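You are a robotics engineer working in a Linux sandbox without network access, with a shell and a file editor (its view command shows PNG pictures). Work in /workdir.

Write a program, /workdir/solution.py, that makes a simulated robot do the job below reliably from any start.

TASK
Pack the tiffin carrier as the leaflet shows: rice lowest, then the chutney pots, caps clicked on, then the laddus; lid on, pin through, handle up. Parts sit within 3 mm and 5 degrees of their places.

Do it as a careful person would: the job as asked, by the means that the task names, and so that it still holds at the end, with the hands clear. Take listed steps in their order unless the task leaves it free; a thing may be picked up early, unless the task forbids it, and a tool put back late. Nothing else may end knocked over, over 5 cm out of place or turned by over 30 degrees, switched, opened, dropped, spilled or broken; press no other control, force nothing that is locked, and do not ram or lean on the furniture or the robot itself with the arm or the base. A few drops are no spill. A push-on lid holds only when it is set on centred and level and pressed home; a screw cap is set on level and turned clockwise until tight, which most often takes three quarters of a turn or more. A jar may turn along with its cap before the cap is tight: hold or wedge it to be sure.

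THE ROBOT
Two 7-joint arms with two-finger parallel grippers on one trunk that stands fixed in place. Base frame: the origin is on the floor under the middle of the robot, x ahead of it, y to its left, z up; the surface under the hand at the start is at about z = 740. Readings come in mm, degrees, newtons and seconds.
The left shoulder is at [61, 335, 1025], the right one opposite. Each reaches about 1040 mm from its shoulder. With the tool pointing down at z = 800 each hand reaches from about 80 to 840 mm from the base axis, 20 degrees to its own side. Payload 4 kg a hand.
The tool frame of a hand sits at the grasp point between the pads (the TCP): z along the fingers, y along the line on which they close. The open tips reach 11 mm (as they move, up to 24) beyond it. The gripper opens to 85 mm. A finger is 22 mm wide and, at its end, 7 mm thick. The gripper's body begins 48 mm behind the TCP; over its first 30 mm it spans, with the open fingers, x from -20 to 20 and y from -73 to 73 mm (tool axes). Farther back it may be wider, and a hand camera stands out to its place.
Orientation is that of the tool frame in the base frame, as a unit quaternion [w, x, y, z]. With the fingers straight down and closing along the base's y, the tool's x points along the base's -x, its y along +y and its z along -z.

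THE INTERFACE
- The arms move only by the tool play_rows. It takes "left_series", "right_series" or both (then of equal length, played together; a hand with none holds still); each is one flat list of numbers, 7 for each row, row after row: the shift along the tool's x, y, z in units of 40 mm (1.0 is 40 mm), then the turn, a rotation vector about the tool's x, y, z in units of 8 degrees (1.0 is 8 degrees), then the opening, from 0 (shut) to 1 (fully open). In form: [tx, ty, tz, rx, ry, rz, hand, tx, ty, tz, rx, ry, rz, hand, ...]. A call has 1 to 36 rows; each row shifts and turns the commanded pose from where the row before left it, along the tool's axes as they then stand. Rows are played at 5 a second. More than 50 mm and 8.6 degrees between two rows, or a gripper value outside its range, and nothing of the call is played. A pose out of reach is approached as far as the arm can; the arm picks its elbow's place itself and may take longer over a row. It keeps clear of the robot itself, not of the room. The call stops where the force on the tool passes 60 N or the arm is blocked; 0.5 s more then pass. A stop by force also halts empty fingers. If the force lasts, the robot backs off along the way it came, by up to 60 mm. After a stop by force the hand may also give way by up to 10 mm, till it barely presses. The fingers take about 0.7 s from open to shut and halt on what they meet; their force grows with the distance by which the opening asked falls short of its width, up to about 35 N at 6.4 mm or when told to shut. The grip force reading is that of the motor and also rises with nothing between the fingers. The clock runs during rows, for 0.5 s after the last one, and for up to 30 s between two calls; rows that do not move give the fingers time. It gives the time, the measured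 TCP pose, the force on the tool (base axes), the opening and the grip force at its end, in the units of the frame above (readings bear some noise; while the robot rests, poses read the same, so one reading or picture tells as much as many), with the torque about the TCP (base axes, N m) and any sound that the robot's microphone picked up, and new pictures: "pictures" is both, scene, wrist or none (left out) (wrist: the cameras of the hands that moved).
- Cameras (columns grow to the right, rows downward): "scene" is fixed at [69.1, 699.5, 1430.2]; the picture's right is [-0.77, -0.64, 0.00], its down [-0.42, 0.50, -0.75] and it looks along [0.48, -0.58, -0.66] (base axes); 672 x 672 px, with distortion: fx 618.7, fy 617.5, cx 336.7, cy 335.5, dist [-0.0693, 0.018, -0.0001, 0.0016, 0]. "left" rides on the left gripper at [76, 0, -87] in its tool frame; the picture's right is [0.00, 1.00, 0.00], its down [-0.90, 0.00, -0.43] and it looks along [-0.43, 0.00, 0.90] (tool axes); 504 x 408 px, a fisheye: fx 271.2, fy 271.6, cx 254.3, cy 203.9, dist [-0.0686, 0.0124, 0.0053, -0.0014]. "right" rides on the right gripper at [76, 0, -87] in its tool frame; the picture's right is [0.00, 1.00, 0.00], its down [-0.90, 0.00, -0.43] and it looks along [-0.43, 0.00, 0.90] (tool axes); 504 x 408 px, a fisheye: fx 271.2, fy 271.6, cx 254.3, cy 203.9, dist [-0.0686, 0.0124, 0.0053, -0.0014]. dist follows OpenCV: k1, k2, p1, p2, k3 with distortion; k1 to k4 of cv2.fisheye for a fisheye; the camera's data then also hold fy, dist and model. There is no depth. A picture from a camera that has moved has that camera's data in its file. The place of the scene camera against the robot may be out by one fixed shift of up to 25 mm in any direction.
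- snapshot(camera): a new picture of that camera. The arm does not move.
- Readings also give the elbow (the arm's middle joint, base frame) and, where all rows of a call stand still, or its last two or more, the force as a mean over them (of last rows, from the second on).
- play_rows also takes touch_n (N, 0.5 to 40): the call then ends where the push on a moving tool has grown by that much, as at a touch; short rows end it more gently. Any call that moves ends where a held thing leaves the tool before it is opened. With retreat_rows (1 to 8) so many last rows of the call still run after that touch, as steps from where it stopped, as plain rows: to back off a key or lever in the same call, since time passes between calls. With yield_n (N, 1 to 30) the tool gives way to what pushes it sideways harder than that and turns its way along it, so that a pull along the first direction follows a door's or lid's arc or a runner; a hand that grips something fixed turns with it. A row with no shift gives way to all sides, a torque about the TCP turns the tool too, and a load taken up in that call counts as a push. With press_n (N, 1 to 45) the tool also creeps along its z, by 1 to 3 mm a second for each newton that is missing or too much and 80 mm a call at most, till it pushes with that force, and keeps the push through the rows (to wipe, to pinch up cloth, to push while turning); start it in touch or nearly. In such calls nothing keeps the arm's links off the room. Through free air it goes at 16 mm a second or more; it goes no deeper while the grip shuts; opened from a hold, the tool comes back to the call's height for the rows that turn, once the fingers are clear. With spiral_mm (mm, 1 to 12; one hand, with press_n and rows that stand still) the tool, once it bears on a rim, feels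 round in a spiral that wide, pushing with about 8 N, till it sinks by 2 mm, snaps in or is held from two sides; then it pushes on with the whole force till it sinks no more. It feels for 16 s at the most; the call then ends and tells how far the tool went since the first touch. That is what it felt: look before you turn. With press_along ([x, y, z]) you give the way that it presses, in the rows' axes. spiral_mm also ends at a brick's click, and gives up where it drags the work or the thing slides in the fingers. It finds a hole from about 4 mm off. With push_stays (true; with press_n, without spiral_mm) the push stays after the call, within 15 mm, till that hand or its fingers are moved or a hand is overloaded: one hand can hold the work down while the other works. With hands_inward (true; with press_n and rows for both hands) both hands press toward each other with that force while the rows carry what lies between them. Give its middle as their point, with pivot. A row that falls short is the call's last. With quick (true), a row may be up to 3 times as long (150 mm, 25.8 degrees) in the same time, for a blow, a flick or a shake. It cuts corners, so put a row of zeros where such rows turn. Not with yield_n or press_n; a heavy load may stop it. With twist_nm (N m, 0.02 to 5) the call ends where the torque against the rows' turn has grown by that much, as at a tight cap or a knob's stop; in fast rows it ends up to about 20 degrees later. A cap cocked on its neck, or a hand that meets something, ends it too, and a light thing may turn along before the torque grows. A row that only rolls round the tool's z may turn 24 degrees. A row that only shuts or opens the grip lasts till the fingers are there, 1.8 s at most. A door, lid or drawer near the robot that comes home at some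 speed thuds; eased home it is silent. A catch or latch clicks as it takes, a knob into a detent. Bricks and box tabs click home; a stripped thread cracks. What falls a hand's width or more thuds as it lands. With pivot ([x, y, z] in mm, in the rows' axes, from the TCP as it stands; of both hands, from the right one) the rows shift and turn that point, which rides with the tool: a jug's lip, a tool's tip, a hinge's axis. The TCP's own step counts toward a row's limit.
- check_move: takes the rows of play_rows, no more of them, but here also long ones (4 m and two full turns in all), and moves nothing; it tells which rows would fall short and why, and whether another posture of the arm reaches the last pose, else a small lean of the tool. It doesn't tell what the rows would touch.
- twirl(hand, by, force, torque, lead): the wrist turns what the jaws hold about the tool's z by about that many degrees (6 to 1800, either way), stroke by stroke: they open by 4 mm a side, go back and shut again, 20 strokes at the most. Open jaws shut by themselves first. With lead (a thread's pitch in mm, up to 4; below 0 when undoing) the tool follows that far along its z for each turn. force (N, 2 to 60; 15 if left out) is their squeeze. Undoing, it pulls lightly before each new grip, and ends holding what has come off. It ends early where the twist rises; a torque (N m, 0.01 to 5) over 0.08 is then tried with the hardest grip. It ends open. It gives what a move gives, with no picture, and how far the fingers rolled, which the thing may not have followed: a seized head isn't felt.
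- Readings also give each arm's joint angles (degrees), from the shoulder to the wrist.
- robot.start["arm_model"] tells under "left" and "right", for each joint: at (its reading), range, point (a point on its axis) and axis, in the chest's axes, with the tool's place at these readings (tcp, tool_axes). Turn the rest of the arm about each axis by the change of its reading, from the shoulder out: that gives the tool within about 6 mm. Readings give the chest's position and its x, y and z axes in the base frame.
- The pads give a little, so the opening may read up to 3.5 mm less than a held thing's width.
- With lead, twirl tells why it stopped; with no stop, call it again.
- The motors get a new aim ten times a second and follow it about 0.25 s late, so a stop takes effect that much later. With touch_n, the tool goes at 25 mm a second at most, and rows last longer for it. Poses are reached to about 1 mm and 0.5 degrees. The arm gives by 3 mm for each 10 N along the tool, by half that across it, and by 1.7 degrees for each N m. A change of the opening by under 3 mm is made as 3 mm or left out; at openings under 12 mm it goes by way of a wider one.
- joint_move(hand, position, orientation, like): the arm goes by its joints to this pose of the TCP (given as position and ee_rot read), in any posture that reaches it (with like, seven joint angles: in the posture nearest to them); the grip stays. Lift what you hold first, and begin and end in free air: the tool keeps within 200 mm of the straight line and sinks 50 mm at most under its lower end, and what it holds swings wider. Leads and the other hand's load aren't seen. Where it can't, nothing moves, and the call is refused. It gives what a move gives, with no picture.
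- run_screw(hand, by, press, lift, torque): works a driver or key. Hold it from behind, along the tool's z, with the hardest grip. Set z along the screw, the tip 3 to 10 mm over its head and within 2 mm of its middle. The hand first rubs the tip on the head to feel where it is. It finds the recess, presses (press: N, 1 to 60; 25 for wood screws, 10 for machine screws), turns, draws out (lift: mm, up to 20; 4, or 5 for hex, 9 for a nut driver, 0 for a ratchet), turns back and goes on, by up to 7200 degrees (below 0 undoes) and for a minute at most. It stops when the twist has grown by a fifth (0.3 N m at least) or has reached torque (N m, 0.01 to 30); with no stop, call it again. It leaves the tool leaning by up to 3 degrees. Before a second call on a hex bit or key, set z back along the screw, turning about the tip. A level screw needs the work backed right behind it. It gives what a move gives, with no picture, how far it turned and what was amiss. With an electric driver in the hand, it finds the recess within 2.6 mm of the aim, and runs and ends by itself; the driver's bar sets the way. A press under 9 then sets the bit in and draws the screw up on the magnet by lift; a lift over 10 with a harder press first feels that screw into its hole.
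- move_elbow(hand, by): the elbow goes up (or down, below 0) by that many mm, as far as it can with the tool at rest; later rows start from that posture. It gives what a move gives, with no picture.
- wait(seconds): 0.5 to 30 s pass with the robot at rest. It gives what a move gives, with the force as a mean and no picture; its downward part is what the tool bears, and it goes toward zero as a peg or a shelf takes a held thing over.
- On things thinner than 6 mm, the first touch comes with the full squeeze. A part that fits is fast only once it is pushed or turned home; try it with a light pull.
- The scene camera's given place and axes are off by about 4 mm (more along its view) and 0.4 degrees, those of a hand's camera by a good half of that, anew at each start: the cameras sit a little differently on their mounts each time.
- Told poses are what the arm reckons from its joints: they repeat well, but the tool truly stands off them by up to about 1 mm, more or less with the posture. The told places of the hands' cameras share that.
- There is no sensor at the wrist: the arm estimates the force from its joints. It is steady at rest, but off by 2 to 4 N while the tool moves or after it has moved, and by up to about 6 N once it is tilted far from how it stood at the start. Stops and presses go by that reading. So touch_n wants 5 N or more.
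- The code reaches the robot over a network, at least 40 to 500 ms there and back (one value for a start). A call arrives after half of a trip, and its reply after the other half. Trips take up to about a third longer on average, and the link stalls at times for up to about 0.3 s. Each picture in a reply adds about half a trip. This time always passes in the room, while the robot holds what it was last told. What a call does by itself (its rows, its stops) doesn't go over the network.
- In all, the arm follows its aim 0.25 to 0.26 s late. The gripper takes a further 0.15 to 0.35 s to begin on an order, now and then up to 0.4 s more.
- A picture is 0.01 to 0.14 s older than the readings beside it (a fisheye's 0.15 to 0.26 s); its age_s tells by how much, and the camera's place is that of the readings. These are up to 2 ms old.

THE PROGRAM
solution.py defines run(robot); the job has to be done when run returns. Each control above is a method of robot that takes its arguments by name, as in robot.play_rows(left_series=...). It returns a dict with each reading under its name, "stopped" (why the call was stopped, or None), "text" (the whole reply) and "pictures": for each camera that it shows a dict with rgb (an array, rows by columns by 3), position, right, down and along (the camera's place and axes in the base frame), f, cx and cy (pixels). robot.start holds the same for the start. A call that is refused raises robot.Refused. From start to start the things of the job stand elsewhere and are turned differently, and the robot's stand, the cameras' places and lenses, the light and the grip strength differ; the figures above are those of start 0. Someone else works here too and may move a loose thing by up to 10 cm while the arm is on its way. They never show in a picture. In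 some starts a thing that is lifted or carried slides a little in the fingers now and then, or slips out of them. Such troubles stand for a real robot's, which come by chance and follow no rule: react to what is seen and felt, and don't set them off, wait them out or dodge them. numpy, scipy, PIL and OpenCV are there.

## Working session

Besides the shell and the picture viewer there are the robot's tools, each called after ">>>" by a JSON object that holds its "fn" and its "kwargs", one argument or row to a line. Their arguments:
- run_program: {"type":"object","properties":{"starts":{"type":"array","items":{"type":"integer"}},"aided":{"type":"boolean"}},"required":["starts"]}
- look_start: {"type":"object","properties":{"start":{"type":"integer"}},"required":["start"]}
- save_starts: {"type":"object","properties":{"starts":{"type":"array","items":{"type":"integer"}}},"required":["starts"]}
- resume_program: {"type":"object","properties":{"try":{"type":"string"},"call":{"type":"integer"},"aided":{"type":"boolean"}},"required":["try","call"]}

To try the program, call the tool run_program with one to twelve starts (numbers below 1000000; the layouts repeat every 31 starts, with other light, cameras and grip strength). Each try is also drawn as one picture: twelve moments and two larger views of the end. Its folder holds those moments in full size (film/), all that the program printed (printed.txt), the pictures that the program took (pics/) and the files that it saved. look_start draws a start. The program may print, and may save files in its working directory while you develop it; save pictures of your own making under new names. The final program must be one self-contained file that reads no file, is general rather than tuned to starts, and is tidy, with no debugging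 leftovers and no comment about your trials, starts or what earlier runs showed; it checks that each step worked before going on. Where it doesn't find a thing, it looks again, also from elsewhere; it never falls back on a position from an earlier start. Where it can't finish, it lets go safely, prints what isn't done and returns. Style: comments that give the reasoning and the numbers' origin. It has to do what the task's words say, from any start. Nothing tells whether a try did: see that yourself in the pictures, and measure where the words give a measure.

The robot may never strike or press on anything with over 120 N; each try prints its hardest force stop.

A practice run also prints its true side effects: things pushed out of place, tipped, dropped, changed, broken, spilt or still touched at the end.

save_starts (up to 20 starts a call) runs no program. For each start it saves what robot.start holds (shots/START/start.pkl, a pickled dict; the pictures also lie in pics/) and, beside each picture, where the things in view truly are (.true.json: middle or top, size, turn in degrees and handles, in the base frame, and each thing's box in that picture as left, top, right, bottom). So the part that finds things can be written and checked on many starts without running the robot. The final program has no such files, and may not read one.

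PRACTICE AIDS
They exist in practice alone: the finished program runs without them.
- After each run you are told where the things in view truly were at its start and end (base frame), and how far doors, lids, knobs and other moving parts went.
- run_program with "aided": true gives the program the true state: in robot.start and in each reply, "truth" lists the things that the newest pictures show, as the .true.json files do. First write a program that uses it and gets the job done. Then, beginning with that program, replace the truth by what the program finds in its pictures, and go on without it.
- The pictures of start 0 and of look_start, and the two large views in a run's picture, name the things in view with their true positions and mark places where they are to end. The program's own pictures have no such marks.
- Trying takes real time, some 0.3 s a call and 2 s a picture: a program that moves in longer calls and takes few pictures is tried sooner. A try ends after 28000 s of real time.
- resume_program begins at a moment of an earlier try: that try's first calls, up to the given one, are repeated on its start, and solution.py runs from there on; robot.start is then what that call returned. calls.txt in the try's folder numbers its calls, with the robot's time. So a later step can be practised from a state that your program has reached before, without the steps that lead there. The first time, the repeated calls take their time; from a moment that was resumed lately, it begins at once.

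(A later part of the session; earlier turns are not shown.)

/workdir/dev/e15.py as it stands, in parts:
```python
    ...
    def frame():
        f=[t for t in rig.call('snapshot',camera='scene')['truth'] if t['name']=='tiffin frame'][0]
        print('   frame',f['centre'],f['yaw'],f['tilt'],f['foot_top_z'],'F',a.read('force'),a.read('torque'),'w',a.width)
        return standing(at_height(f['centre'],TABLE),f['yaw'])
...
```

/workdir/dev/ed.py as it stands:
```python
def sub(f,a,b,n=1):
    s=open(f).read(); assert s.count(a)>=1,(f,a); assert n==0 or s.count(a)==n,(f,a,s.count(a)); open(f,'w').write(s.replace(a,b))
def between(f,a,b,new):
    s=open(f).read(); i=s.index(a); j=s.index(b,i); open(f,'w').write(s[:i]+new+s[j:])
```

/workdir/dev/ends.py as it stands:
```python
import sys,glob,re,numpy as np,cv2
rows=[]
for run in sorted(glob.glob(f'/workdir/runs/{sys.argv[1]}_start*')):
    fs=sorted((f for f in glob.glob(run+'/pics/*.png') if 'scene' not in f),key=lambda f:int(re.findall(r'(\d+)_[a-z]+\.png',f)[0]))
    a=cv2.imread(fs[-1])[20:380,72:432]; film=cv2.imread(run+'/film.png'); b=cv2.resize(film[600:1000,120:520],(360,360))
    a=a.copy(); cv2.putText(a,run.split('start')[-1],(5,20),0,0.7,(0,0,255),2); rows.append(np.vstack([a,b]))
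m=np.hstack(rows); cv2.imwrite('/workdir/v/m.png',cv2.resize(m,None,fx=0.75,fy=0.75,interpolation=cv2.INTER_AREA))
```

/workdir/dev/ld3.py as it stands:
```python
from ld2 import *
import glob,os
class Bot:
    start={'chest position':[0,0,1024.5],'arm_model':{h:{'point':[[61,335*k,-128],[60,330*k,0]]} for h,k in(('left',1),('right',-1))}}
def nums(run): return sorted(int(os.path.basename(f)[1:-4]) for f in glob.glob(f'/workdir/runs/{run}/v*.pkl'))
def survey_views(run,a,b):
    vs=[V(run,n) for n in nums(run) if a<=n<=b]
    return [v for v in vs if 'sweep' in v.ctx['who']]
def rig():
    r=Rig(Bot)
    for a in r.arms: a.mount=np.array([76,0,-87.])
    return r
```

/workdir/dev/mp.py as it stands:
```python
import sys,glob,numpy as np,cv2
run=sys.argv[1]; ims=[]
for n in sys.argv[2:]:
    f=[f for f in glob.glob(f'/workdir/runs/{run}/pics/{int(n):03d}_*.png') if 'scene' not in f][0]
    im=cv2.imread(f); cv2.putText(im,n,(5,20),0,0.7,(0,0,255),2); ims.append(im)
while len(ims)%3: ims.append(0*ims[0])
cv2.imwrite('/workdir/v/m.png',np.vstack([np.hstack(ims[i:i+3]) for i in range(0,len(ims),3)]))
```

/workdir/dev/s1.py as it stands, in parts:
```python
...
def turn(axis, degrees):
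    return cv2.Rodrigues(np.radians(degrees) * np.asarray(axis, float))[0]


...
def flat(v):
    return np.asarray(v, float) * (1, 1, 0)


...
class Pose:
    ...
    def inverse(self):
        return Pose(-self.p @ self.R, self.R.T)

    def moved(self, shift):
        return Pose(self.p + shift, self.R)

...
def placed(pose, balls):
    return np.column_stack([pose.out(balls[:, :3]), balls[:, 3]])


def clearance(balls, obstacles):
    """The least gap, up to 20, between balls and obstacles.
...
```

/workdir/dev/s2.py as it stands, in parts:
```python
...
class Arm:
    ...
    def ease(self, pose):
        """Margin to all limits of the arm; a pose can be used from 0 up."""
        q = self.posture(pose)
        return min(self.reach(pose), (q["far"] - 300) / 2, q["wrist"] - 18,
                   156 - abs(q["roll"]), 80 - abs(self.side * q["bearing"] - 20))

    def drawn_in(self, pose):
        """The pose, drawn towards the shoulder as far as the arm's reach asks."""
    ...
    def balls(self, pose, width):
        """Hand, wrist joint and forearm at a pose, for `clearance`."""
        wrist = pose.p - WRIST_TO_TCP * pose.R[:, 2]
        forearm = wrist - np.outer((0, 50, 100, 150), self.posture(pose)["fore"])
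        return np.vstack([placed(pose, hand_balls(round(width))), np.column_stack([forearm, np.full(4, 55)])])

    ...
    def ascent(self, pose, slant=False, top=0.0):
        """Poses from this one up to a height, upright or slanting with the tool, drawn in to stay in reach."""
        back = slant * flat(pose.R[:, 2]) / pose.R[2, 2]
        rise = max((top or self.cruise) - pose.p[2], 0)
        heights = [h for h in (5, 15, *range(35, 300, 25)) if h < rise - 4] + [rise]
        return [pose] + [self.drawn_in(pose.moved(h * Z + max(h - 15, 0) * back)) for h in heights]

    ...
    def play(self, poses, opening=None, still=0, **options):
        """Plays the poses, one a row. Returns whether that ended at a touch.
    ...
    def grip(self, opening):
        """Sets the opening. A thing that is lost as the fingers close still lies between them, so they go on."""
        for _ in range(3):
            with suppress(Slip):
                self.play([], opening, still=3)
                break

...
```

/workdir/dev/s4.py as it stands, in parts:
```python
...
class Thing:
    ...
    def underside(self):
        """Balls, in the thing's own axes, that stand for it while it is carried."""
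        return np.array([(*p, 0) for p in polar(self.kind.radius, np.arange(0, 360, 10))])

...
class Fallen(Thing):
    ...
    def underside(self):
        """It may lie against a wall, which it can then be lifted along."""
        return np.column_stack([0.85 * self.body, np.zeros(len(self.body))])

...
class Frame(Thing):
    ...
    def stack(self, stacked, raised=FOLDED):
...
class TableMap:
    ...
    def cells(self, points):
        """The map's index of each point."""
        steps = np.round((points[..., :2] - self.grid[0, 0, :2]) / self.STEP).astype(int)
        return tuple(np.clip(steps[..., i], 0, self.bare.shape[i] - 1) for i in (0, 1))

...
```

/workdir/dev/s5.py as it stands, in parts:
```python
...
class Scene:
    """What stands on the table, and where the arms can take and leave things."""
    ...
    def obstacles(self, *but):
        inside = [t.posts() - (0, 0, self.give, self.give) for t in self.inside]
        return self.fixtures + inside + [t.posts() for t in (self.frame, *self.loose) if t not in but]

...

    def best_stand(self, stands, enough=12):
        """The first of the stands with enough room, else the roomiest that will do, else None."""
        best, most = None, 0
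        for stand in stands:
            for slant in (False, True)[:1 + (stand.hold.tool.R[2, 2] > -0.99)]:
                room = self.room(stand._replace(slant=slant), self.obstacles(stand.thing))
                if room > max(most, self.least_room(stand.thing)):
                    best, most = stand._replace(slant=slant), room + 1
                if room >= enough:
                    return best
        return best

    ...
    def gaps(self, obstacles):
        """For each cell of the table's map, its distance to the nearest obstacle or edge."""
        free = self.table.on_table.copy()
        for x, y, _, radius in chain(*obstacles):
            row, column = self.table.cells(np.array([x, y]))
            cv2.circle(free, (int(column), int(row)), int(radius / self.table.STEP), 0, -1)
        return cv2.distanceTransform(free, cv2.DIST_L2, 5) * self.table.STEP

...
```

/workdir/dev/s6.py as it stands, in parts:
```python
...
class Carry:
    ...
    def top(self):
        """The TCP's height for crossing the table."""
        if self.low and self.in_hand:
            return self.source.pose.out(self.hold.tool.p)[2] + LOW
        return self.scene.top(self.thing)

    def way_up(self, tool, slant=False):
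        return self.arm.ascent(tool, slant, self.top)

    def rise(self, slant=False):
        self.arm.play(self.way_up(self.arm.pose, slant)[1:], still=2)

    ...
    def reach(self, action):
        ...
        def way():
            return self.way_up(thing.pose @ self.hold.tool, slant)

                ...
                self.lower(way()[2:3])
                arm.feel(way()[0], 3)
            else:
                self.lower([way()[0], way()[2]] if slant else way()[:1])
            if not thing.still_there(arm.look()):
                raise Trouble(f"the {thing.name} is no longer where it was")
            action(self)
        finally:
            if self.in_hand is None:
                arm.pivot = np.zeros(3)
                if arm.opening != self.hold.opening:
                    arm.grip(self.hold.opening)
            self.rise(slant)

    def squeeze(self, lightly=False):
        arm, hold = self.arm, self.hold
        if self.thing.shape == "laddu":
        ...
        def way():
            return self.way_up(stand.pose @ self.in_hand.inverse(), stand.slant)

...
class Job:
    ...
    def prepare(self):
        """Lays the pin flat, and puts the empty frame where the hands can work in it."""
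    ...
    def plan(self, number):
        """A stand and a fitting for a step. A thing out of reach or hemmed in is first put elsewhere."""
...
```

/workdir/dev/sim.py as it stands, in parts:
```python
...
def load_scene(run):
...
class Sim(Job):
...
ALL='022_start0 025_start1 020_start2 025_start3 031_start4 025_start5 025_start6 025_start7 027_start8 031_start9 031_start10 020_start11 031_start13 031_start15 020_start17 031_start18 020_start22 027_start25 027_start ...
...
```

View /workdir/v/m.png

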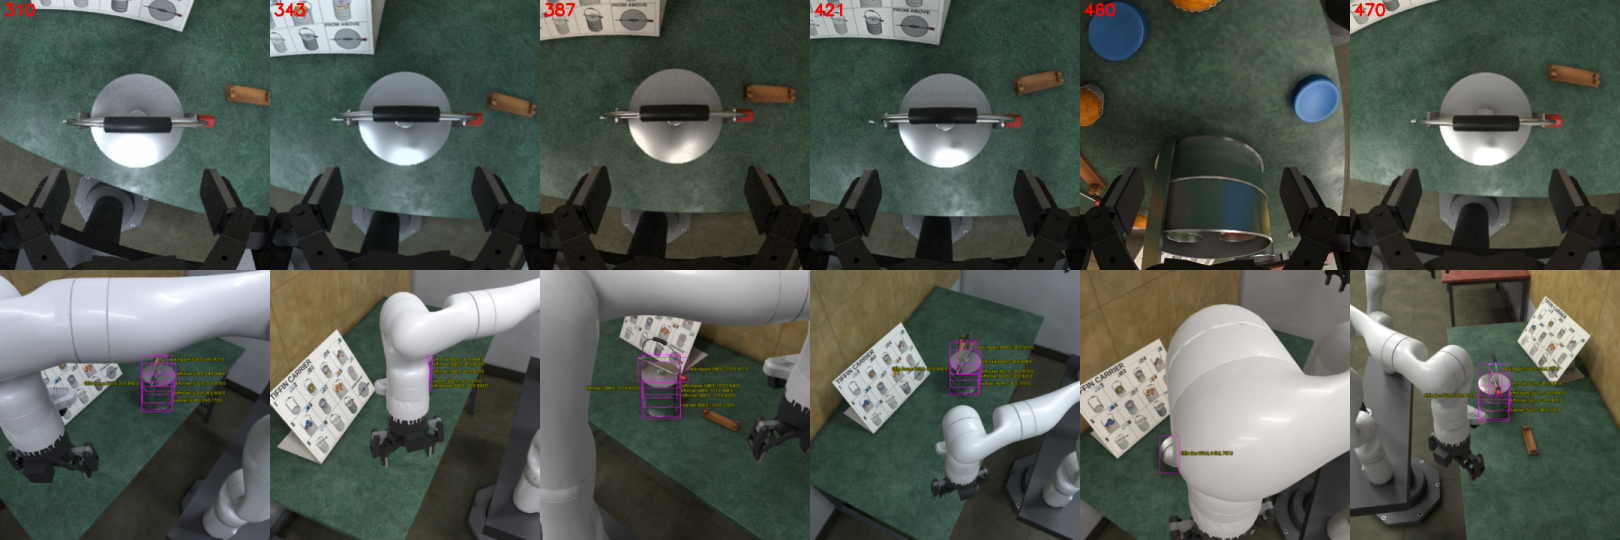

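```bash
cd /workdir/dev; cat > p22.py <<'EOF'
from ed import *
sub('s5.py','''    def best_stand(self, stands, enough=12):''','''    def bent_inward(self, stand, way):
        """A load's way up, bent away from the table's edge as far as there is room, since what falls may roll."""
        arm, thing, hold = stand[:3]
        depth, load = self.gaps([]), placed(hold.tool.inverse(), thing.underside())
        inward = flat(self.table.grid[depth >= min(200, depth.max())] - stand.pose.p)
        inward = inward[np.linalg.norm(inward, axis=1).argmin()]
        for share, first in product((1, 0.7, 0.4), (3, 5)):  # from the third pose on, the load is over its neighbours
            bent = [arm.drawn_in(pose.moved(share * np.clip((n - first) / 6, 0, 1) * inward))
                    for n, pose in enumerate(way)][first + 1:]
            if all(arm.ease(pose) > -1 and clearance(np.vstack([arm.balls(pose, hold.opening), placed(pose, load)]),
                                                     self.obstacles(thing)) > 15 for pose in bent):
                return way[:first + 1] + bent
        return way

    def best_stand(self, stands, enough=12):''')
sub('s6.py','''            if self.in_hand is None:
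                arm.pivot = np.zeros(3)
                if arm.opening != self.hold.opening:
                    arm.grip(self.hold.opening)
            self.rise(slant)
''','''            if self.in_hand is None:
                arm.pivot = np.zeros(3)
                if arm.opening != self.hold.opening:
                    arm.grip(self.hold.opening)
                self.rise(slant)
            else:
                arm.play(self.scene.bent_inward(self.source, self.way_up(arm.pose, slant))[1:], still=2)
''')
EOF
python3 p22.py && bash mk2.sh s1.py s2.py s3.py s4.py s5.py s6.py && python3 lint.py; cat sim.py; sed -n '/^def clearance/,/^def /p' s1.py; ls /workdir/runs | tr '\n' ' '
```

```text
undefined set()
unused {'_'}
self attrs set()
lines 2334 long []
from ld3 import *
import sys
def load_scene(run):
    f=f'/workdir/dev/cache/{run}.pkl'
    if not os.path.exists(f):
        if run<'023': vs=[v for v in getviews(globals(),run,False) if v.tool.p[2]>950]
        else: vs=[v for v in (V(run,n) for n in nums(run) if n<48) if v.tool.p[2]>1030 and v.width>80][:16]
        ok=[]
        for h in('left','right'):
            w=[v for v in vs if v.hand==h]
            if w and calibrate(w) is not None: ok+=w
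        m=TableMap(ok); th=find_things(m,{k:v.count for k,v in KINDS.items()},[],0,FOLDED); m.rp=m.rest_posts(th); m.lp=m.leaflet_posts(); hands={v.hand for v in ok}; m.views=[]; m.levels={}
        pickle.dump((m,th,hands),open(f,'wb'))
    m,th,hands=pickle.load(open(f,'rb')); m.rest_posts=lambda t:m.rp; m.leaflet_posts=lambda:m.lp
    return m,th,hands
class FakeCarry:
    def __init__(s,job,st): s.job,s.st=job,st; st.thing.pose=st.pose
    def d(s,st):
        R=(st.pose@st.hold.tool).R
        return f"{st.arm.name[0]}{angle_between(R[:,2],-Z):.0f}{'s' if st.slant else ''}r{s.job.scene.room(st,s.job.scene.obstacles(st.thing)):.0f}"
    def leave(s,to):
        print(f"[{s.st.thing.name} {s.d(s.st)} {s.st.pose.p[:2].round()}>{to.pose.p[:2].round()}"+(f" by {wrap(to.pose.yaw-s.st.pose.yaw):.0f}" if s.st.thing.shape=='frame' else '')+']',end=' '); s.st.thing.pose=to.pose
class Sim(Job):
    def use(s,a): return a
    def take(s,st): return FakeCarry(s,st)
    def overview(s,*a): pass
def simulate(m,th,hands,tag):
    j=Sim(Bot); j.arms=[a for a in j.arms if a.name in hands]; j.scene=sc=Scene(m,th,j.arms,0,[]); t0=time.time()
    for a in j.arms: a.mount=np.array([76,0,-87.]); a.travel=lambda *a,**k:None; a.look=lambda:None
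    for t in th:
        if t.shape=='pin': t.locate=lambda v:True
    print(tag,len(th),end=': ')
    try:
        j.prepare(); print(f'{time.time()-t0:.0f}s',end=' ')
        for n in range(15):
            st,f=j.plan(n); r=sc.room(st,sc.obstacles(st.thing))
            if r<6: print(st.thing.name[:3],f'r{r:.0f}',end=' ')
            sc.loose.remove(st.thing); sc.frame.stack(sc.frame.stacked+(st.thing.kind.radius>50))
        print('H',[a.name[0] for a,R in handle_ways(j.arms,j.scene.frame.pose)][:1],end='')
    except Trouble as e: print('TROUBLE',e,end='')
    print(f' {time.time()-t0:.0f}s',flush=True)
    return j
ALL='022_start0 025_start1 020_start2 025_start3 031_start4 025_start5 025_start6 025_start7 027_start8 031_start9 031_start10 020_start11 031_start13 031_start15 020_start17 031_start18 020_start22 027_start25 027_start26 027_start30'.split()
if __name__=='__main__':
    os.makedirs('/workdir/dev/cache',exist_ok=True)
    for run in (ALL[int(sys.argv[1])::2] if sys.argv[1] in '01' else sys.argv[1:]): simulate(*load_scene(run),run)
def clearance(balls, obstacles):
    """The least gap, up to 20, between balls and obstacles.

    An obstacle is made of upright posts: rows of x, y, the top's height and a radius.
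    """
    least, low = 20.0, balls[:, 2] - balls[:, 3]
    for posts in obstacles:
        middle = posts[:, :2].mean(0)
        extent = (np.linalg.norm(posts[:, :2] - middle, axis=1) + posts[:, 3]).max() + least
        near = balls[(low < posts[:, 2].max() + least)
                     & (np.linalg.norm(balls[:, :2] - middle, axis=1) - balls[:, 3] < extent)]
        if len(near):
            side, over = cdist(near[:, :2], posts[:, :2]) - posts[:, 3], near[:, 2:3] - posts[:, 2]
            gaps = np.where((side > 0) & (over > 0), np.sqrt(side * side + over * over), np.maximum(side, over))
            least = min(least, (gaps - near[:, 3:]).min())
    return float(least)


003_start5 004_start0 005_start0 006_start0 007_start0 008_start0 009_start0 009_start25 009_start4 010_start1 011_start1 012_start1 013_start1 014_start1 015_start1 016_start1 017_start1 018_start1 019_start1 020_start10 020_start11 020_start13 020_start17 020_start2 020_start22 021_start19 021_start9 022_start0 022_start25 022_start26 022_start30 023_start0 023_start26 024_start1 024_start2 024_start26 024_start3 025_start1 025_start2 025_start3 025_start5 025_start6 025_start7 026_start2 026_start6 027_start0 027_start10 027_start13 027_start15 027_start18 027_start22 027_start25 027_start26 027_start30 027_start4 027_start8 027_start9 028_start1 028_start7 029_start33 029_start7 029_start9 030_start11 030_start9 031_start10 031_start13 031_start15 031_start18 031_start4 031_start9 032_start12 032_start14 032_start16 032_start19 032_start20 032_start21 033_start0 033_start1 033_start2 033_start3 033_start5 033_start7 034_start11 034_start12 034_start14 034_start16 035_start17 035_start19 035_start20 035_start21 035_start22 035_start23 036_start11 036_start12 036_start24 036_start27 036_start28 036_start29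 037_start14 037_start16 037_start17 037_start21 037_start25 037_start29 038_start15 038_start16 039_start16 039_start19 040_start310 040_start343 040_start387 040_start421 040_start460 040_start470 
```

```bash
cd /workdir/dev; cat > t40.py <<'EOF'
from sim import *
import sim
G=sim.__dict__
stats=[]
for run in ALL[int(sys.argv[1])::2]:
    m,th,hands=load_scene(run)
    j=Sim(Bot); j.arms=[a for a in j.arms if a.name in hands]; j.scene=sc=Scene(m,th,j.arms,0,[])
    for a in j.arms: a.mount=np.array([76,0,-87.]); a.travel=lambda *a,**k:None; a.look=lambda:None
    for t in th:
        if t.shape=='pin': t.locate=lambda v:True
    import io,contextlib
    out=[];tt=0
    with contextlib.redirect_stdout(io.StringIO()):
        j.prepare()
        depth=sc.gaps([])
        for n in range(15):
            st,f=j.plan(n)
            way=st.arm.ascent(st.pose@st.hold.tool,st.slant,sc.top(st.thing)); t0=time.time(); b=sc.bent_inward(st,way); tt=max(tt,time.time()-t0)
            d=lambda p:depth[m.cells((p@st.hold.tool.inverse()).p)]
            step=max(np.linalg.norm(x.p-y.p) for x,y in zip(b,b[1:]))
            if d(way[-1])<130: out.append(f"{st.thing.name.split()[-1][:3]} {d(way[0]):.0f}/{d(way[-1]):.0f}>{d(b[6]):.0f}/{d(b[-1]):.0f}"+(f"!{step:.0f}" if step>45 else ''))
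            sc.loose.remove(st.thing); sc.frame.stack(sc.frame.stacked+(st.thing.kind.radius>50))
    print(run,f'{depth.max():.0f} {tt:.2f}s',', '.join(out),flush=True)
EOF
(python3 t40.py 0 > /tmp/a0.txt 2>&1 &  python3 t40.py 1 > /tmp/a1.txt 2>&1; wait); cat /tmp/a0.txt /tmp/a1.txt
```

```text
022_start0 351 0.03s tie 108/108>123/165, pot 57/57>129/201, cap 51/27>99/114, cap 3/3>15/81, lad 129/129>165/201, lad 48/48>126/201, lid 93/93>147/201
020_start2 351 0.08s tie 78/69>129/122, pot 75/75>138/201, pot 93/93>111/201, cap 72/72>138/201, lad 120/120>159/201, lid 81/81>141/201
031_start4 351 0.02s tie 102/102>120/171, pot 93/72>132/129, pot 57/57>129/201, lad 69/69>135/201, lid 93/93>147/201, pin 171/126>186/132
025_start6 354 0.04s tie 102/81>138/135, pot 66/66>87/201, pot 48/48>123/201, cap 60/60>129/201, lad 72/72>93/201, lid 87/87>144/201
027_start8 354 0.11s tie 96/72>111/132, pot 120/120>162/201, cap 75/75>90/162, lad 96/96>147/201, lad 60/60>75/159, lid 93/93>147/201, pin 75/75>96/189
031_start10 349 0.04s tie 101/101>151/202, cap 128/128>164/202, lad 49/49>126/202, lad 44/44>44/44, lid 112/103>155/168
031_start13 354 0.05s tie 69/69>90/198, pot 84/84>144/201, pot 78/78>141/201, lad 102/102>150/201, lid 78/78>141/201
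020_start17 351 0.06s tie 84/66>93/99, pot 111/111>156/201, pot 102/102>153/201, cap 63/36>105/117, cap 63/63>132/201, lid 87/87>144/201, pin 150/75>177/87
020_start22 354 0.04s tie 102/102>120/198, pot 51/51>75/201, pot 90/90>144/201, cap 114/111>156/159, lid 99/99>150/201, pin 213/96>213/96
027_start26 351 0.03s tie 114/114>156/195, pot 33/33>117/201, cap 30/30>51/150, lad 78/78>141/201, lid 90/90>147/201
025_start1 351 0.06s tie 90/90>99/135, pot 24/24>54/201, pot 102/102>150/201, cap 3/3>102/201, cap 87/87>144/201, lad 99/99>150/201, lid 78/78>141/201
025_start3 354 0.04s tie 87/87>105/150, pot 57/57>87/114, pot 54/54>72/156, pot 57/57>126/120, cap 102/102>153/201, lad 39/39>120/201, lid 75/75>138/201, pin 102/102>150/201
025_start5 354 0.05s tie 105/99>153/144, pot 51/51>126/201, cap 69/39>108/120, lad 57/57>72/156, lad 57/57>57/57
025_start7 351 0.04s tie 93/93>111/177, pot 93/93>147/201, cap 69/69>135/201, lad 21/21>111/201, lad 39/39>48/102, lid 105/105>153/201
031_start9 351 0.08s tie 81/54>114/120, pot 63/63>132/180, pot 129/114>162/150, pot 54/54>129/201, cap 66/36>105/117, cap 63/63>90/120, lad 81/81>141/201, lid 105/105>153/201
020_start11 351 0.05s tie 84/60>99/123, pot 45/45>72/201, pot 105/102>153/147, cap 114/114>156/201, cap 72/72>135/201, cap 114/114>129/162, lid 129/129>165/201
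031_start15 351 0.02s tie 87/87>144/153, pot 93/93>111/201, cap 105/105>153/201, cap 120/120>162/201, lad 114/114>156/201, lad 54/54>78/201, lid 126/102>150/144
031_start18 351 0.06s tie 108/108>156/177, pot 54/54>129/162, pot 87/87>102/168, cap 93/93>111/201, cap 90/90>147/201, lad 99/99>150/201, lid 90/90>144/201
027_start25 349 0.03s tie 95/95>147/202, pot 70/70>70/70, cap 59/59>131/200, cap 82/82>143/202, cap 86/86>86/86, lid 111/111>155/179
027_start30 351 0.04s tie 99/99>150/150, pot 84/84>144/201, cap 69/69>84/162, lad 69/69>135/201, lad 60/60>132/201, lid 75/75>138/201
```

```bash
cd /workdir/dev; cat > p23.py <<'EOF'
from ed import *
between('s5.py','''        for share, first in product((1, 0.7, 0.4), (3, 5)):''','''            if all(arm.ease(pose) > -1 and''','''        # The load stays clear of low neighbours from its third pose on, 35 mm up, and of tiers from its fifth.
        for share, swerve, first in product((1, 0.7, 0.4), (0, 35, -35), (3, 5)):
            bent = [arm.drawn_in(pose.moved(share * min(n / 6, 1) * turn(Z, swerve) @ inward))
                    for n, pose in enumerate(way[first + 1:], 1)]
''')
EOF
python3 p23.py && bash mk2.sh s1.py s2.py s3.py s4.py s5.py s6.py && python3 lint.py; sed -n '/def bent_inward/,/def best_stand/p' s5.py; (python3 t40.py 0 > /tmp/a0.txt 2>&1 &  python3 t40.py 1 > /tmp/a1.txt 2>&1; wait); cat /tmp/a0.txt /tmp/a1.txt | python3 -c "
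import sys,re
for l in sys.stdin:
    h=l.split(' ',3); print(h[0],h[2],[x for x in h[3].strip().split(', ') if int(re.findall(r'/(\d+)',x)[-1])<125 or '!' in x])"
```

```text
undefined set()
unused {'_'}
self attrs set()
lines 2335 long []
    def bent_inward(self, stand, way):
        """A load's way up, bent away from the table's edge as far as there is room, since what falls may roll."""
        arm, thing, hold = stand[:3]
        depth, load = self.gaps([]), placed(hold.tool.inverse(), thing.underside())
        inward = flat(self.table.grid[depth >= min(200, depth.max())] - stand.pose.p)
        inward = inward[np.linalg.norm(inward, axis=1).argmin()]
        # The load stays clear of low neighbours from its third pose on, 35 mm up, and of tiers from its fifth.
        for share, swerve, first in product((1, 0.7, 0.4), (0, 35, -35), (3, 5)):
            bent = [arm.drawn_in(pose.moved(share * min(n / 6, 1) * turn(Z, swerve) @ inward))
                    for n, pose in enumerate(way[first + 1:], 1)]
            if all(arm.ease(pose) > -1 and clearance(np.vstack([arm.balls(pose, hold.opening), placed(pose, load)]),
                                                     self.obstacles(thing)) > 15 for pose in bent):
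                return way[:first + 1] + bent
        return way

    def best_stand(self, stands, enough=12):
022_start0 0.05s ['cap 51/27>99/114']
020_start2 0.17s ['tie 78/69>129/122']
031_start4 0.02s []
025_start6 0.06s []
027_start8 0.05s []
031_start10 0.09s ['lad 44/44>44/44']
031_start13 0.04s []
020_start17 0.08s ['tie 84/66>96/102', 'cap 63/36>105/117', 'pin 150/75>177/87']
020_start22 0.05s ['pin 213/96>213/96']
027_start26 0.03s []
025_start1 0.05s []
025_start3 0.07s ['pot 57/57>126/120']
025_start5 0.06s ['cap 69/39>108/120', 'lad 57/57>114/105']
025_start7 0.05s ['lad 39/39>48/102']
031_start9 0.08s ['tie 81/54>114/120', 'cap 66/36>105/117']
020_start11 0.05s ['tie 84/60>99/123']
031_start15 0.02s []
031_start18 0.06s []
027_start25 0.05s ['pot 70/70>70/70']
027_start30 0.07s []
```

```bash
cd /workdir/runs/040_start387; cat > /workdir/dev/pl.py <<'EOF'
import json,glob,re,sys,numpy as np
run=sys.argv[1]; a,b=(int(sys.argv[2]),int(sys.argv[3])) if len(sys.argv)>2 else (0,9999)
fs=sorted((f for f in glob.glob(f'/workdir/runs/{run}/pics/*.json') if 'scene' not in f),key=lambda f:int(re.findall(r'(\d+)_[a-z]+\.json',f)[0]))
rows=[(int(re.findall(r'(\d+)_[a-z]+\.json',f)[0]),f.split('_')[-1][0],np.round(json.load(open(f))['position']).astype(int)) for f in fs]
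if len(sys.argv)>2: print(' | '.join(f'{n}{h} {p[0]},{p[1]},{p[2]}' for n,h,p in rows if a<=n<=b))
else:
    last=-99
    for i,(n,h,p) in enumerate(rows):
        if h=='l' and p[2]>1140 and p[1]>450 and n-last>25: print('survey at',n,'after',[r[0] for r in rows[max(i-6,0):i]]); last=n
EOF
python3 /workdir/dev/pl.py 040_start387; python3 /workdir/dev/pl.py 040_start310
```

```text
survey at 8 after [0, 0]
survey at 408 after [386, 388, 390, 394, 396, 400]
survey at 480 after [458, 460, 464, 466, 470, 478]
survey at 8 after [0, 0]
survey at 382 after [352, 354, 356, 360, 369, 374]
survey at 666 after [645, 649, 654, 656, 658, 664]
```

```bash
cd /workdir; python3 dev/pl.py 040_start387 380 410; python3 dev/pl.py 040_start387 440 482;  python3 dev/mp.py 040_start387 386 396 400 466 470 478
```

```text
382l 764,330,1107 | 386l 765,328,941 | 388l 765,328,881 | 390l 765,327,880 | 394l 519,-41,1109 | 396l 631,416,1109 | 400l 632,415,916 | 408l 436,554,1148 | 410l 624,670,1146
440r 597,-113,1130 | 442r 651,-112,1128 | 444r 566,-67,1128 | 446r 570,-162,1128 | 448r 596,-113,1128 | 452l 633,415,1106 | 456l 632,416,940 | 458l 632,416,881 | 460l 632,416,881 | 464l 518,-41,1108 | 466l 631,416,1108 | 470l 632,415,916 | 478l 452,420,1148 | 480l 666,472,1147
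```

View /workdir/v/m.png

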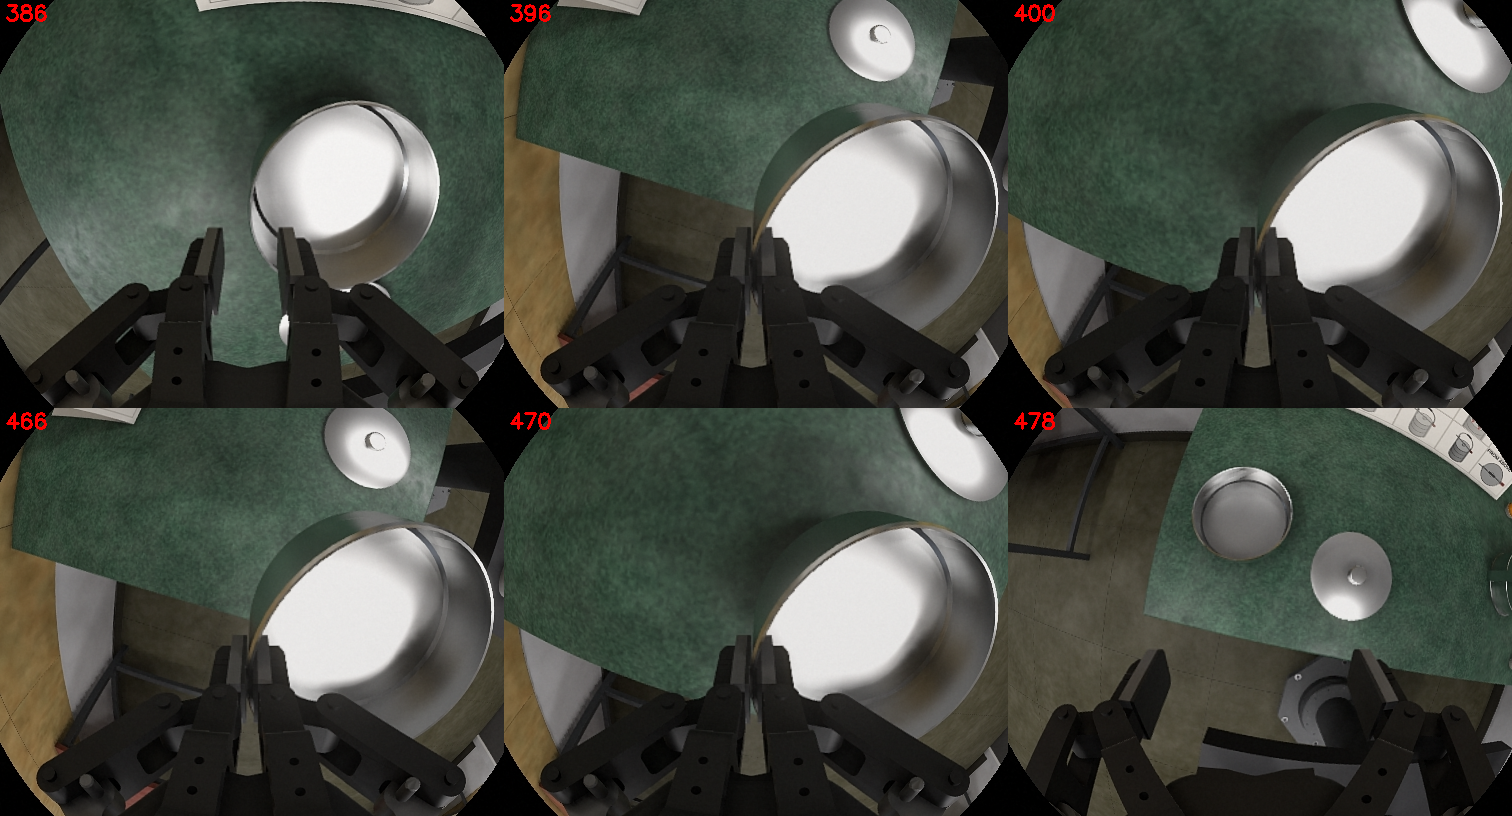

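```bash
cd /workdir; python3 dev/pl.py 040_start387 500 560; python3 dev/mp.py 040_start387 394 464 448; sed -n '/^class Thing/,/^class Fallen/p' dev/s4.py; sed -n '/^class Frame/,/^class Pin/p' dev/s4.py
```

```text
500r 616,-47,1148 | 502r 420,-147,1149 | 504r 535,-330,1128 | 507r 512,-183,1129 | 511r 597,-113,1130 | 513r 651,-112,1128 | 515r 566,-67,1128 | 518r 570,-162,1129 | 520r 596,-114,1128 | 524l 662,438,1084 | 528l 661,439,918 | 530l 662,438,857 | 532l 662,438,858 | 536l 555,-77,1086 | 539l 494,-51,985 | 547l 596,-113,1127 | 551r 501,-438,1128 | 555r 501,-436,942 | 557r 500,-439,883 | 559r 500,-439,883
class Thing:
    """A loose thing; its pose is that of the middle of its foot."""

    sure, is_round = SURE, True

    def __init__(self, name, pose):
        self.name, self.kind, self.pose = name, KINDS[name], pose
        self.shape = name.split()[-1]
        self.outline, self.strength = self.kind.outline, 0.0

    @property
    def is_big(self):
        return self.kind.radius > 50

    def at(self, p, yaw):
        """Its pose as it rests at a place on the table."""
        return standing(p, yaw)

    def fit(self, views, freedoms):
        """Moves the thing to where the views show it. Returns whether they do."""
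        pose, self.strength = fit_outline(self.outline, self.kind.border, self.pose, views, freedoms)
        if self.strength > self.sure:
            self.pose = pose
        return self.strength > self.sure

    def refit(self, views, by):
        return self.fit(views, shifts(by, X, Y))

    def stays(self, views):
        """Whether the views show it within 3 mm of where it was."""
        p = self.pose.p
        return self.refit(views, 4) and apart(p, self.pose.p) < 3

    def still_there(self, view):
        """Whether a poor view, as one in the hand's shade, shows the thing where it is thought to be."""
        strength = fit_outline(self.outline, self.kind.border, self.pose, [view], shifts(3, X, Y))[1]
        return strength > 0.6 * self.sure or not self.in_view(view)

    def recheck(self, view):
        """Finds the thing where it has been put. Pots and laddus that are further off have to be packed anew."""
        return self.refit([view], 7) or self.shape not in ("pot", "laddu") and self.refit([view], 22)

    def in_view(self, view, share=0.3):
        return view.sample(view.shown, contour(self.outline, self.pose, view.camera.p)[0]).mean() > share

    def locate(self, views):
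        """Finds the whole pose from a rough place."""
        return self.refit(views, 8)

    def posts(self):
        steps = {"laddu": ((27, 20.5), (35, 16), (40, 9)), "lid": ((13, 69), (30, 14))}
        return placed(self.pose, np.array([(0, 0, *step) for step in
                                           steps.get(self.name, [(self.kind.height, self.kind.radius)])]))

    def underside(self):
        """Balls, in the thing's own axes, that stand for it while it is carried."""
        return np.array([(*p, 0) for p in polar(self.kind.radius, np.arange(0, 360, 10))])

    def hull(self):
        """Points that enclose it."""
        foot = self.underside()[:, :3] * 1.05
        return self.pose.out(np.vstack([foot, foot + self.kind.height * Z]))

    def best_of(self, poses, views):
        self.pose = max(poses, key=lambda pose: evidence(self.outline, None, pose, views, grain=2)[0][0])


class Fallen(Thing):
class Frame(Thing):
    """The carrier's frame with what is stacked in it: up to three tiers, then the lid."""

    sure = 0.22  # of an upright's rounded edges only the outer side shows
    is_round = False

    def __init__(self, name, pose, stacked=0, raised=FOLDED):
        super().__init__(name, pose)
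        self.stack(stacked, raised)

    def stack(self, stacked, raised=FOLDED):
        self.stacked, self.raised = stacked, raised
        top = KINDS[("frame", "tier", "tier", "tier", "lid")[stacked]]
        foot = FLOOR + PITCH * (stacked - 1) if stacked else 0
        self.rim, self.top = top.outline + np.eye(8)[2] * foot, foot + top.height
        heights = np.linspace(max(self.top, 100), FRAME_TOP - 5, 8)
        sides = [edge(np.outer(heights, Z) + (x * UPRIGHT_X, y * 9.7, 0), np.tile(s * Z, (8, 1)), 1.6)
                 for x, y, s in product((-1, 1), repeat=3)]
        # A tier may stand 2 mm off the middle, so only the frame's own parts tell its pose.
        self.outline = np.vstack([handle_outline(raised), *sides, self.rim[:0 if stacked else None]])

    def refit(self, views, by):
        return self.fit(views, shifts(by, X, Y) + turns(0.8 * by, Z))

    def locate(self, views):
        middle = fit_outline(self.rim, None, self.pose, views, shifts(8, X, Y))[0].p
        self.best_of([standing(middle, yaw) for yaw in range(0, 360, 3)], views)
        return self.refit(views, 4)

    def holds(self, thing, place, view):
        """Where, in frame axes, a view from above shows a thing that is to stand near the place; or None."""
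        thing.pose = self.pose @ standing(place, 180)
        if not (thing.in_view(view, 0.6) and thing.recheck(view)):
            return None
        if thing.shape == "lid" and view.sample(view.shares["orange"], thing.pose.out(polar(40, range(360)))).mean() > 0.2:
            return None  # the open tier's rim is like the lid's, but the laddus show in it
        # Shade and mirror images at the tier's wall shift the outlines by up to 1 mm along the radius.
        scale = {"pot": 0.97, "cap": 0.98, "laddu": 1.015}.get(thing.shape, 1)
        return self.pose.into(thing.pose.p) * (scale, scale, 1)

    def spots_inside(self):
        """Where a small thing may rest in the top tier: on its floor, or on what is packed in it."""
        floor = FLOOR + PITCH * (self.stacked - 1) + TIER_FLOOR
        spots = np.vstack([level_grid((-56, -56), (56, 56), 4, floor + z).reshape(-1, 3) for z in range(0, 33, 8)])
        return self.pose.out(spots[np.linalg.norm(flat(spots), axis=1) < 58])

    def find_handle(self, view):
        angles = np.arange(FOLDED, RAISED + 10)
        strengths = [evidence(handle_outline(a), None, self.pose, [view], grain=1)[0][0] for a in angles]
        self.stack(self.stacked, angles[np.argmax(strengths)])

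    def tipping(self, view):
        """The degrees by which the full carrier is tipped away from a camera on its +x side, going by its seams."""
        seams = np.vstack([rod(polar(69, np.arange(-75, 76, 5), z), 1.5) for z in np.arange(4) * PITCH + 6.6])
        x, y, _ = self.pose.R.T
        about_far_edge = (*np.cross(np.radians(9) * y, 71 * x), *9 * y)
        pose, _ = fit_outline(seams, None, self.pose, [view], shifts(3, y) + [about_far_edge])
        return -turn_vector(pose.R @ self.pose.R.T) @ y

    def posts(self):
        """The top tier is an open ring, so the fingers may go into it."""
        arch = handle_line(np.arange(1, 180, 2.5), self.raised)
        thick = np.where(np.abs(arch[:, :1]) < 28, 5.5, 2)
        rows = [np.hstack([arch + thick * Z, thick]),
                [(x * UPRIGHT_X, y, FRAME_TOP, 1.6) for x in (-1, 1) for y in np.linspace(-9.5, 9.5, 7)],
                [(*point, 1.2) for point in polar(68, np.arange(0, 360, 3), self.rim[0, 2] + 1)]]
        if self.stacked == 4:
            rows.append([(0, 0, self.top, 14), (0, 0, self.top - 18, 62)])
        return placed(self.pose, np.vstack(rows))


class Pin(Thing):
```

View /workdir/v/m.png

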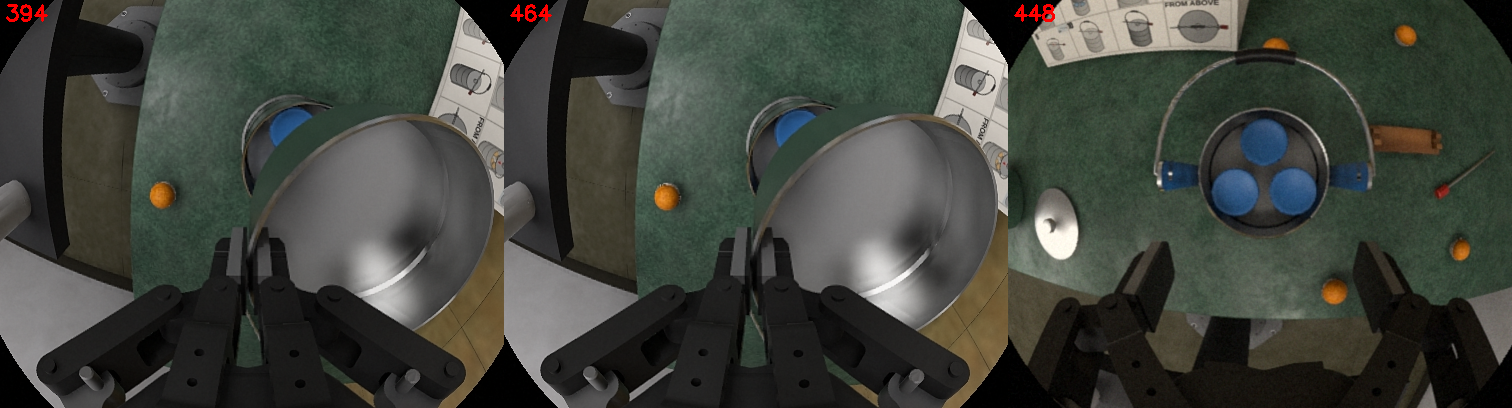

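```bash
cd /workdir/dev; sed -n '/^class View/,/^def calibrate/p' s3.py | head -150; cat ld3.py; cat /workdir/runs/040_start387/pics/394_left.json
```

```text
class View:
    """A picture from a hand's fisheye camera, with the tool's pose and opening."""

    def __init__(self, picture, tool, width, mount, mount_error):
        self.rgb, self.tool, self.width = np.asarray(picture["rgb"]), tool, width
        u, _, vt = np.linalg.svd(np.array([picture[k] for k in ("right", "down", "along")], float).T)
        # The camera's place is counted from the tool's, so that what is seen fits the arm's readings.
        self.told = Pose(tool.out(mount), u @ vt)
        self.focal = np.array([picture["f"], picture["fy"]], float)
        self.centre = np.array([picture["cx"], picture["cy"]], float)
        self.k = np.array(picture["dist"], float)
        self.edge_maps = {}
        self.correct(mount_error)

    def correct(self, error):
        """Puts the camera off its told pose by a shift and a turn in its own axes."""
        self.camera = self.told @ Pose(error[:3], turn(error[3:], 1))

    def lens(self, t2):
        k = self.k
        return 1 + t2 * (k[0] + t2 * (k[1] + t2 * (k[2] + t2 * k[3])))

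    def project(self, points):
        q = self.camera.into(points)
        r = np.hypot(q[..., 0], q[..., 1]) + 1e-9
        t = np.minimum(np.arctan2(r, q[..., 2]), 1.5)
        return q[..., :2] * (t * self.lens(t * t) / r)[..., None] * self.focal + self.centre

    def hit(self, pixels, z):
        """Where the pixels' rays meet the level z."""
        d = (np.asarray(pixels, float) - self.centre) / self.focal
        t = bent = np.linalg.norm(d, axis=-1) + 1e-12
        for _ in range(8):
            t = bent / self.lens(t * t)
        rays = np.concatenate([d * (np.sin(t) / bent)[..., None], np.cos(t)[..., None]], -1) @ self.camera.R.T
        return self.camera.p + rays * ((z - self.camera.p[2]) / np.minimum(rays[..., 2], -1e-3))[..., None]

    def blank(self, mask, points):
        """Clears the mask where the convex body with these corners is seen."""
        cv2.fillConvexPoly(mask, cv2.convexHull(np.int32(np.round(self.project(points)))), 0)

    @cached_property
    def shown(self):
        """1 where the picture shows the room, 0 on the hand and outside the lens's circle."""
        rows, columns = self.rgb.shape[:2]
        v, u = np.mgrid[:rows, :columns]
        mask = np.float32(np.hypot(u - columns / 2, v - rows / 2) < 0.545 * columns)
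        mask[int(0.86 * rows):] = 0  # the palm
        mask[:2] = mask[:, :2] = mask[:, -2:] = 0
        corners = np.array(list(product((-1, 1), repeat=3)))
        for block in hand_blocks(round(self.width)):
            points = block[0] + corners @ block[1:]
            if points[:, 2].max() > -47:
                self.blank(mask, self.tool.out(points))
        return cv2.erode(mask, np.ones((3, 3)))

    def without(self, points):
        """The view with the convex body with these corners left out."""
        view = copy(self)
        view.shown, view.edge_maps = self.shown.copy(), {}
        self.blank(view.shown, points)
        return view

    @cached_property
    def tones(self):
        """Per pixel log(R/G), log(B/G) and log(G), less those of the table's green.

        Taking the table as the zero removes the light's and the camera's cast.
        """
        logs = np.log(cv2.GaussianBlur(self.rgb.astype(np.float32), (0, 0), 0.6) + 6)
        tones = np.dstack([logs[..., 0] - logs[..., 1], logs[..., 2] - logs[..., 1], logs[..., 1]])
        sample = tones[(self.shown > 0) & (tones[..., 2] > 3.3)][::5]
        zero = np.array([-0.33, -0.19, 4.3])  # the table under white light
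        for radius in (0.2, 0.12, 0.08, 0.08):
            near = sample[np.hypot(*(sample[:, :2] - zero[:2]).T) < radius]
            if len(near) > 200:
                zero = np.median(near, 0)
        return (tones - zero).astype(np.float32)

    @cached_property
    def shares(self):
        """For each colour, how surely (0 to 1) each pixel has it rather than another."""
        odds = {name: np.exp(-np.minimum(self.off(name) ** 2, 2) / 0.04) for name in COLOURS}
        total = sum(odds.values())
        return {name: value / total for name, value in odds.items()}

    def off(self, colour):
        u, v = COLOURS[colour]
        return np.hypot(self.tones[..., 0] - u, self.tones[..., 1] - v)

    def edges(self, colour, blur):
        """Per pixel the edge's strength (up to 1) and doubled direction, as a vector.

        Doubling makes dark-to-light and light-to-dark alike, as mirroring
        steel needs, and lets a pattern's edges cancel. With a colour, only
        the borders of that colour count.
        """
        if (colour, blur) not in self.edge_maps:
            if blur:
                field = cv2.GaussianBlur(self.edges(colour, 0), (0, 0), blur) * np.hypot(1, blur / 1.3)
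            else:
                image = self.tones
                if colour:
                    tint = np.float32(COLOURS[colour])
                    image = np.clip(image[..., :2] @ tint / (0.6 * tint @ tint), 0, 1) * 1.5
                dx, dy = (np.atleast_3d(cv2.Scharr(image, -1, *order, scale=1 / 32)) for order in ((1, 0), (0, 1)))
                field = np.dstack([(dx * dx - dy * dy).sum(2), 2 * (dx * dy).sum(2)])
                size = np.linalg.norm(field, axis=2) ** 0.5 + 1e-6
                field *= (self.shown / size / (size + 0.2))[..., None]  # the table's mottling stays under 0.05
            self.edge_maps[colour, blur] = np.float32(field)
        return self.edge_maps[colour, blur]

    def sample(self, image, points):
        return values(image, self.project(points))


def values(image, pixels):
    """The image's values at an array of pixels; 0 outside."""
    shape = pixels.shape[:-1]
    found = cv2.remap(image, np.float32(pixels).reshape(-1, shape[-1], 2), None, cv2.INTER_LINEAR)
    return found.reshape(shape + image.shape[2:])


def level_grid(low, high, step, z):
    """Points of a level rectangle, indexed [x, y]."""
    xs, ys = (np.arange(low[i], high[i] + step / 2, step) for i in (0, 1))
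    return np.stack(np.broadcast_arrays(xs[:, None], ys[None, :], z), -1)


def vertex(before, at, after):
    """Where the parabola through three samples peaks, from the middle one."""
    return np.clip(0.5 * (before - after) / np.minimum(before - 2 * at + after, -1e-9), -1, 1)


def calibrate(views):
from ld2 import *
import glob,os
class Bot:
    start={'chest position':[0,0,1024.5],'arm_model':{h:{'point':[[61,335*k,-128],[60,330*k,0]]} for h,k in(('left',1),('right',-1))}}
def nums(run): return sorted(int(os.path.basename(f)[1:-4]) for f in glob.glob(f'/workdir/runs/{run}/v*.pkl'))
def survey_views(run,a,b):
    vs=[V(run,n) for n in nums(run) if a<=n<=b]
    return [v for v in vs if 'sweep' in v.ctx['who']]
def rig():
    r=Rig(Bot)
    for a in r.arms: a.mount=np.array([76,0,-87.])
    return r
{"position": [518.8, -40.7, 1109.0], "right": [0.9697, 0.2443, 0.0016], "down": [0.2188, -0.8712, 0.4395], "along": [0.1087, -0.4258, -0.8982], "f": 271.2, "cx": 254.3, "cy": 203.9, "fy": 271.6, "dist": [-0.0686, 0.0124, 0.0053, -0.0014], "model": "fisheye", "age_s": 0.222}
```

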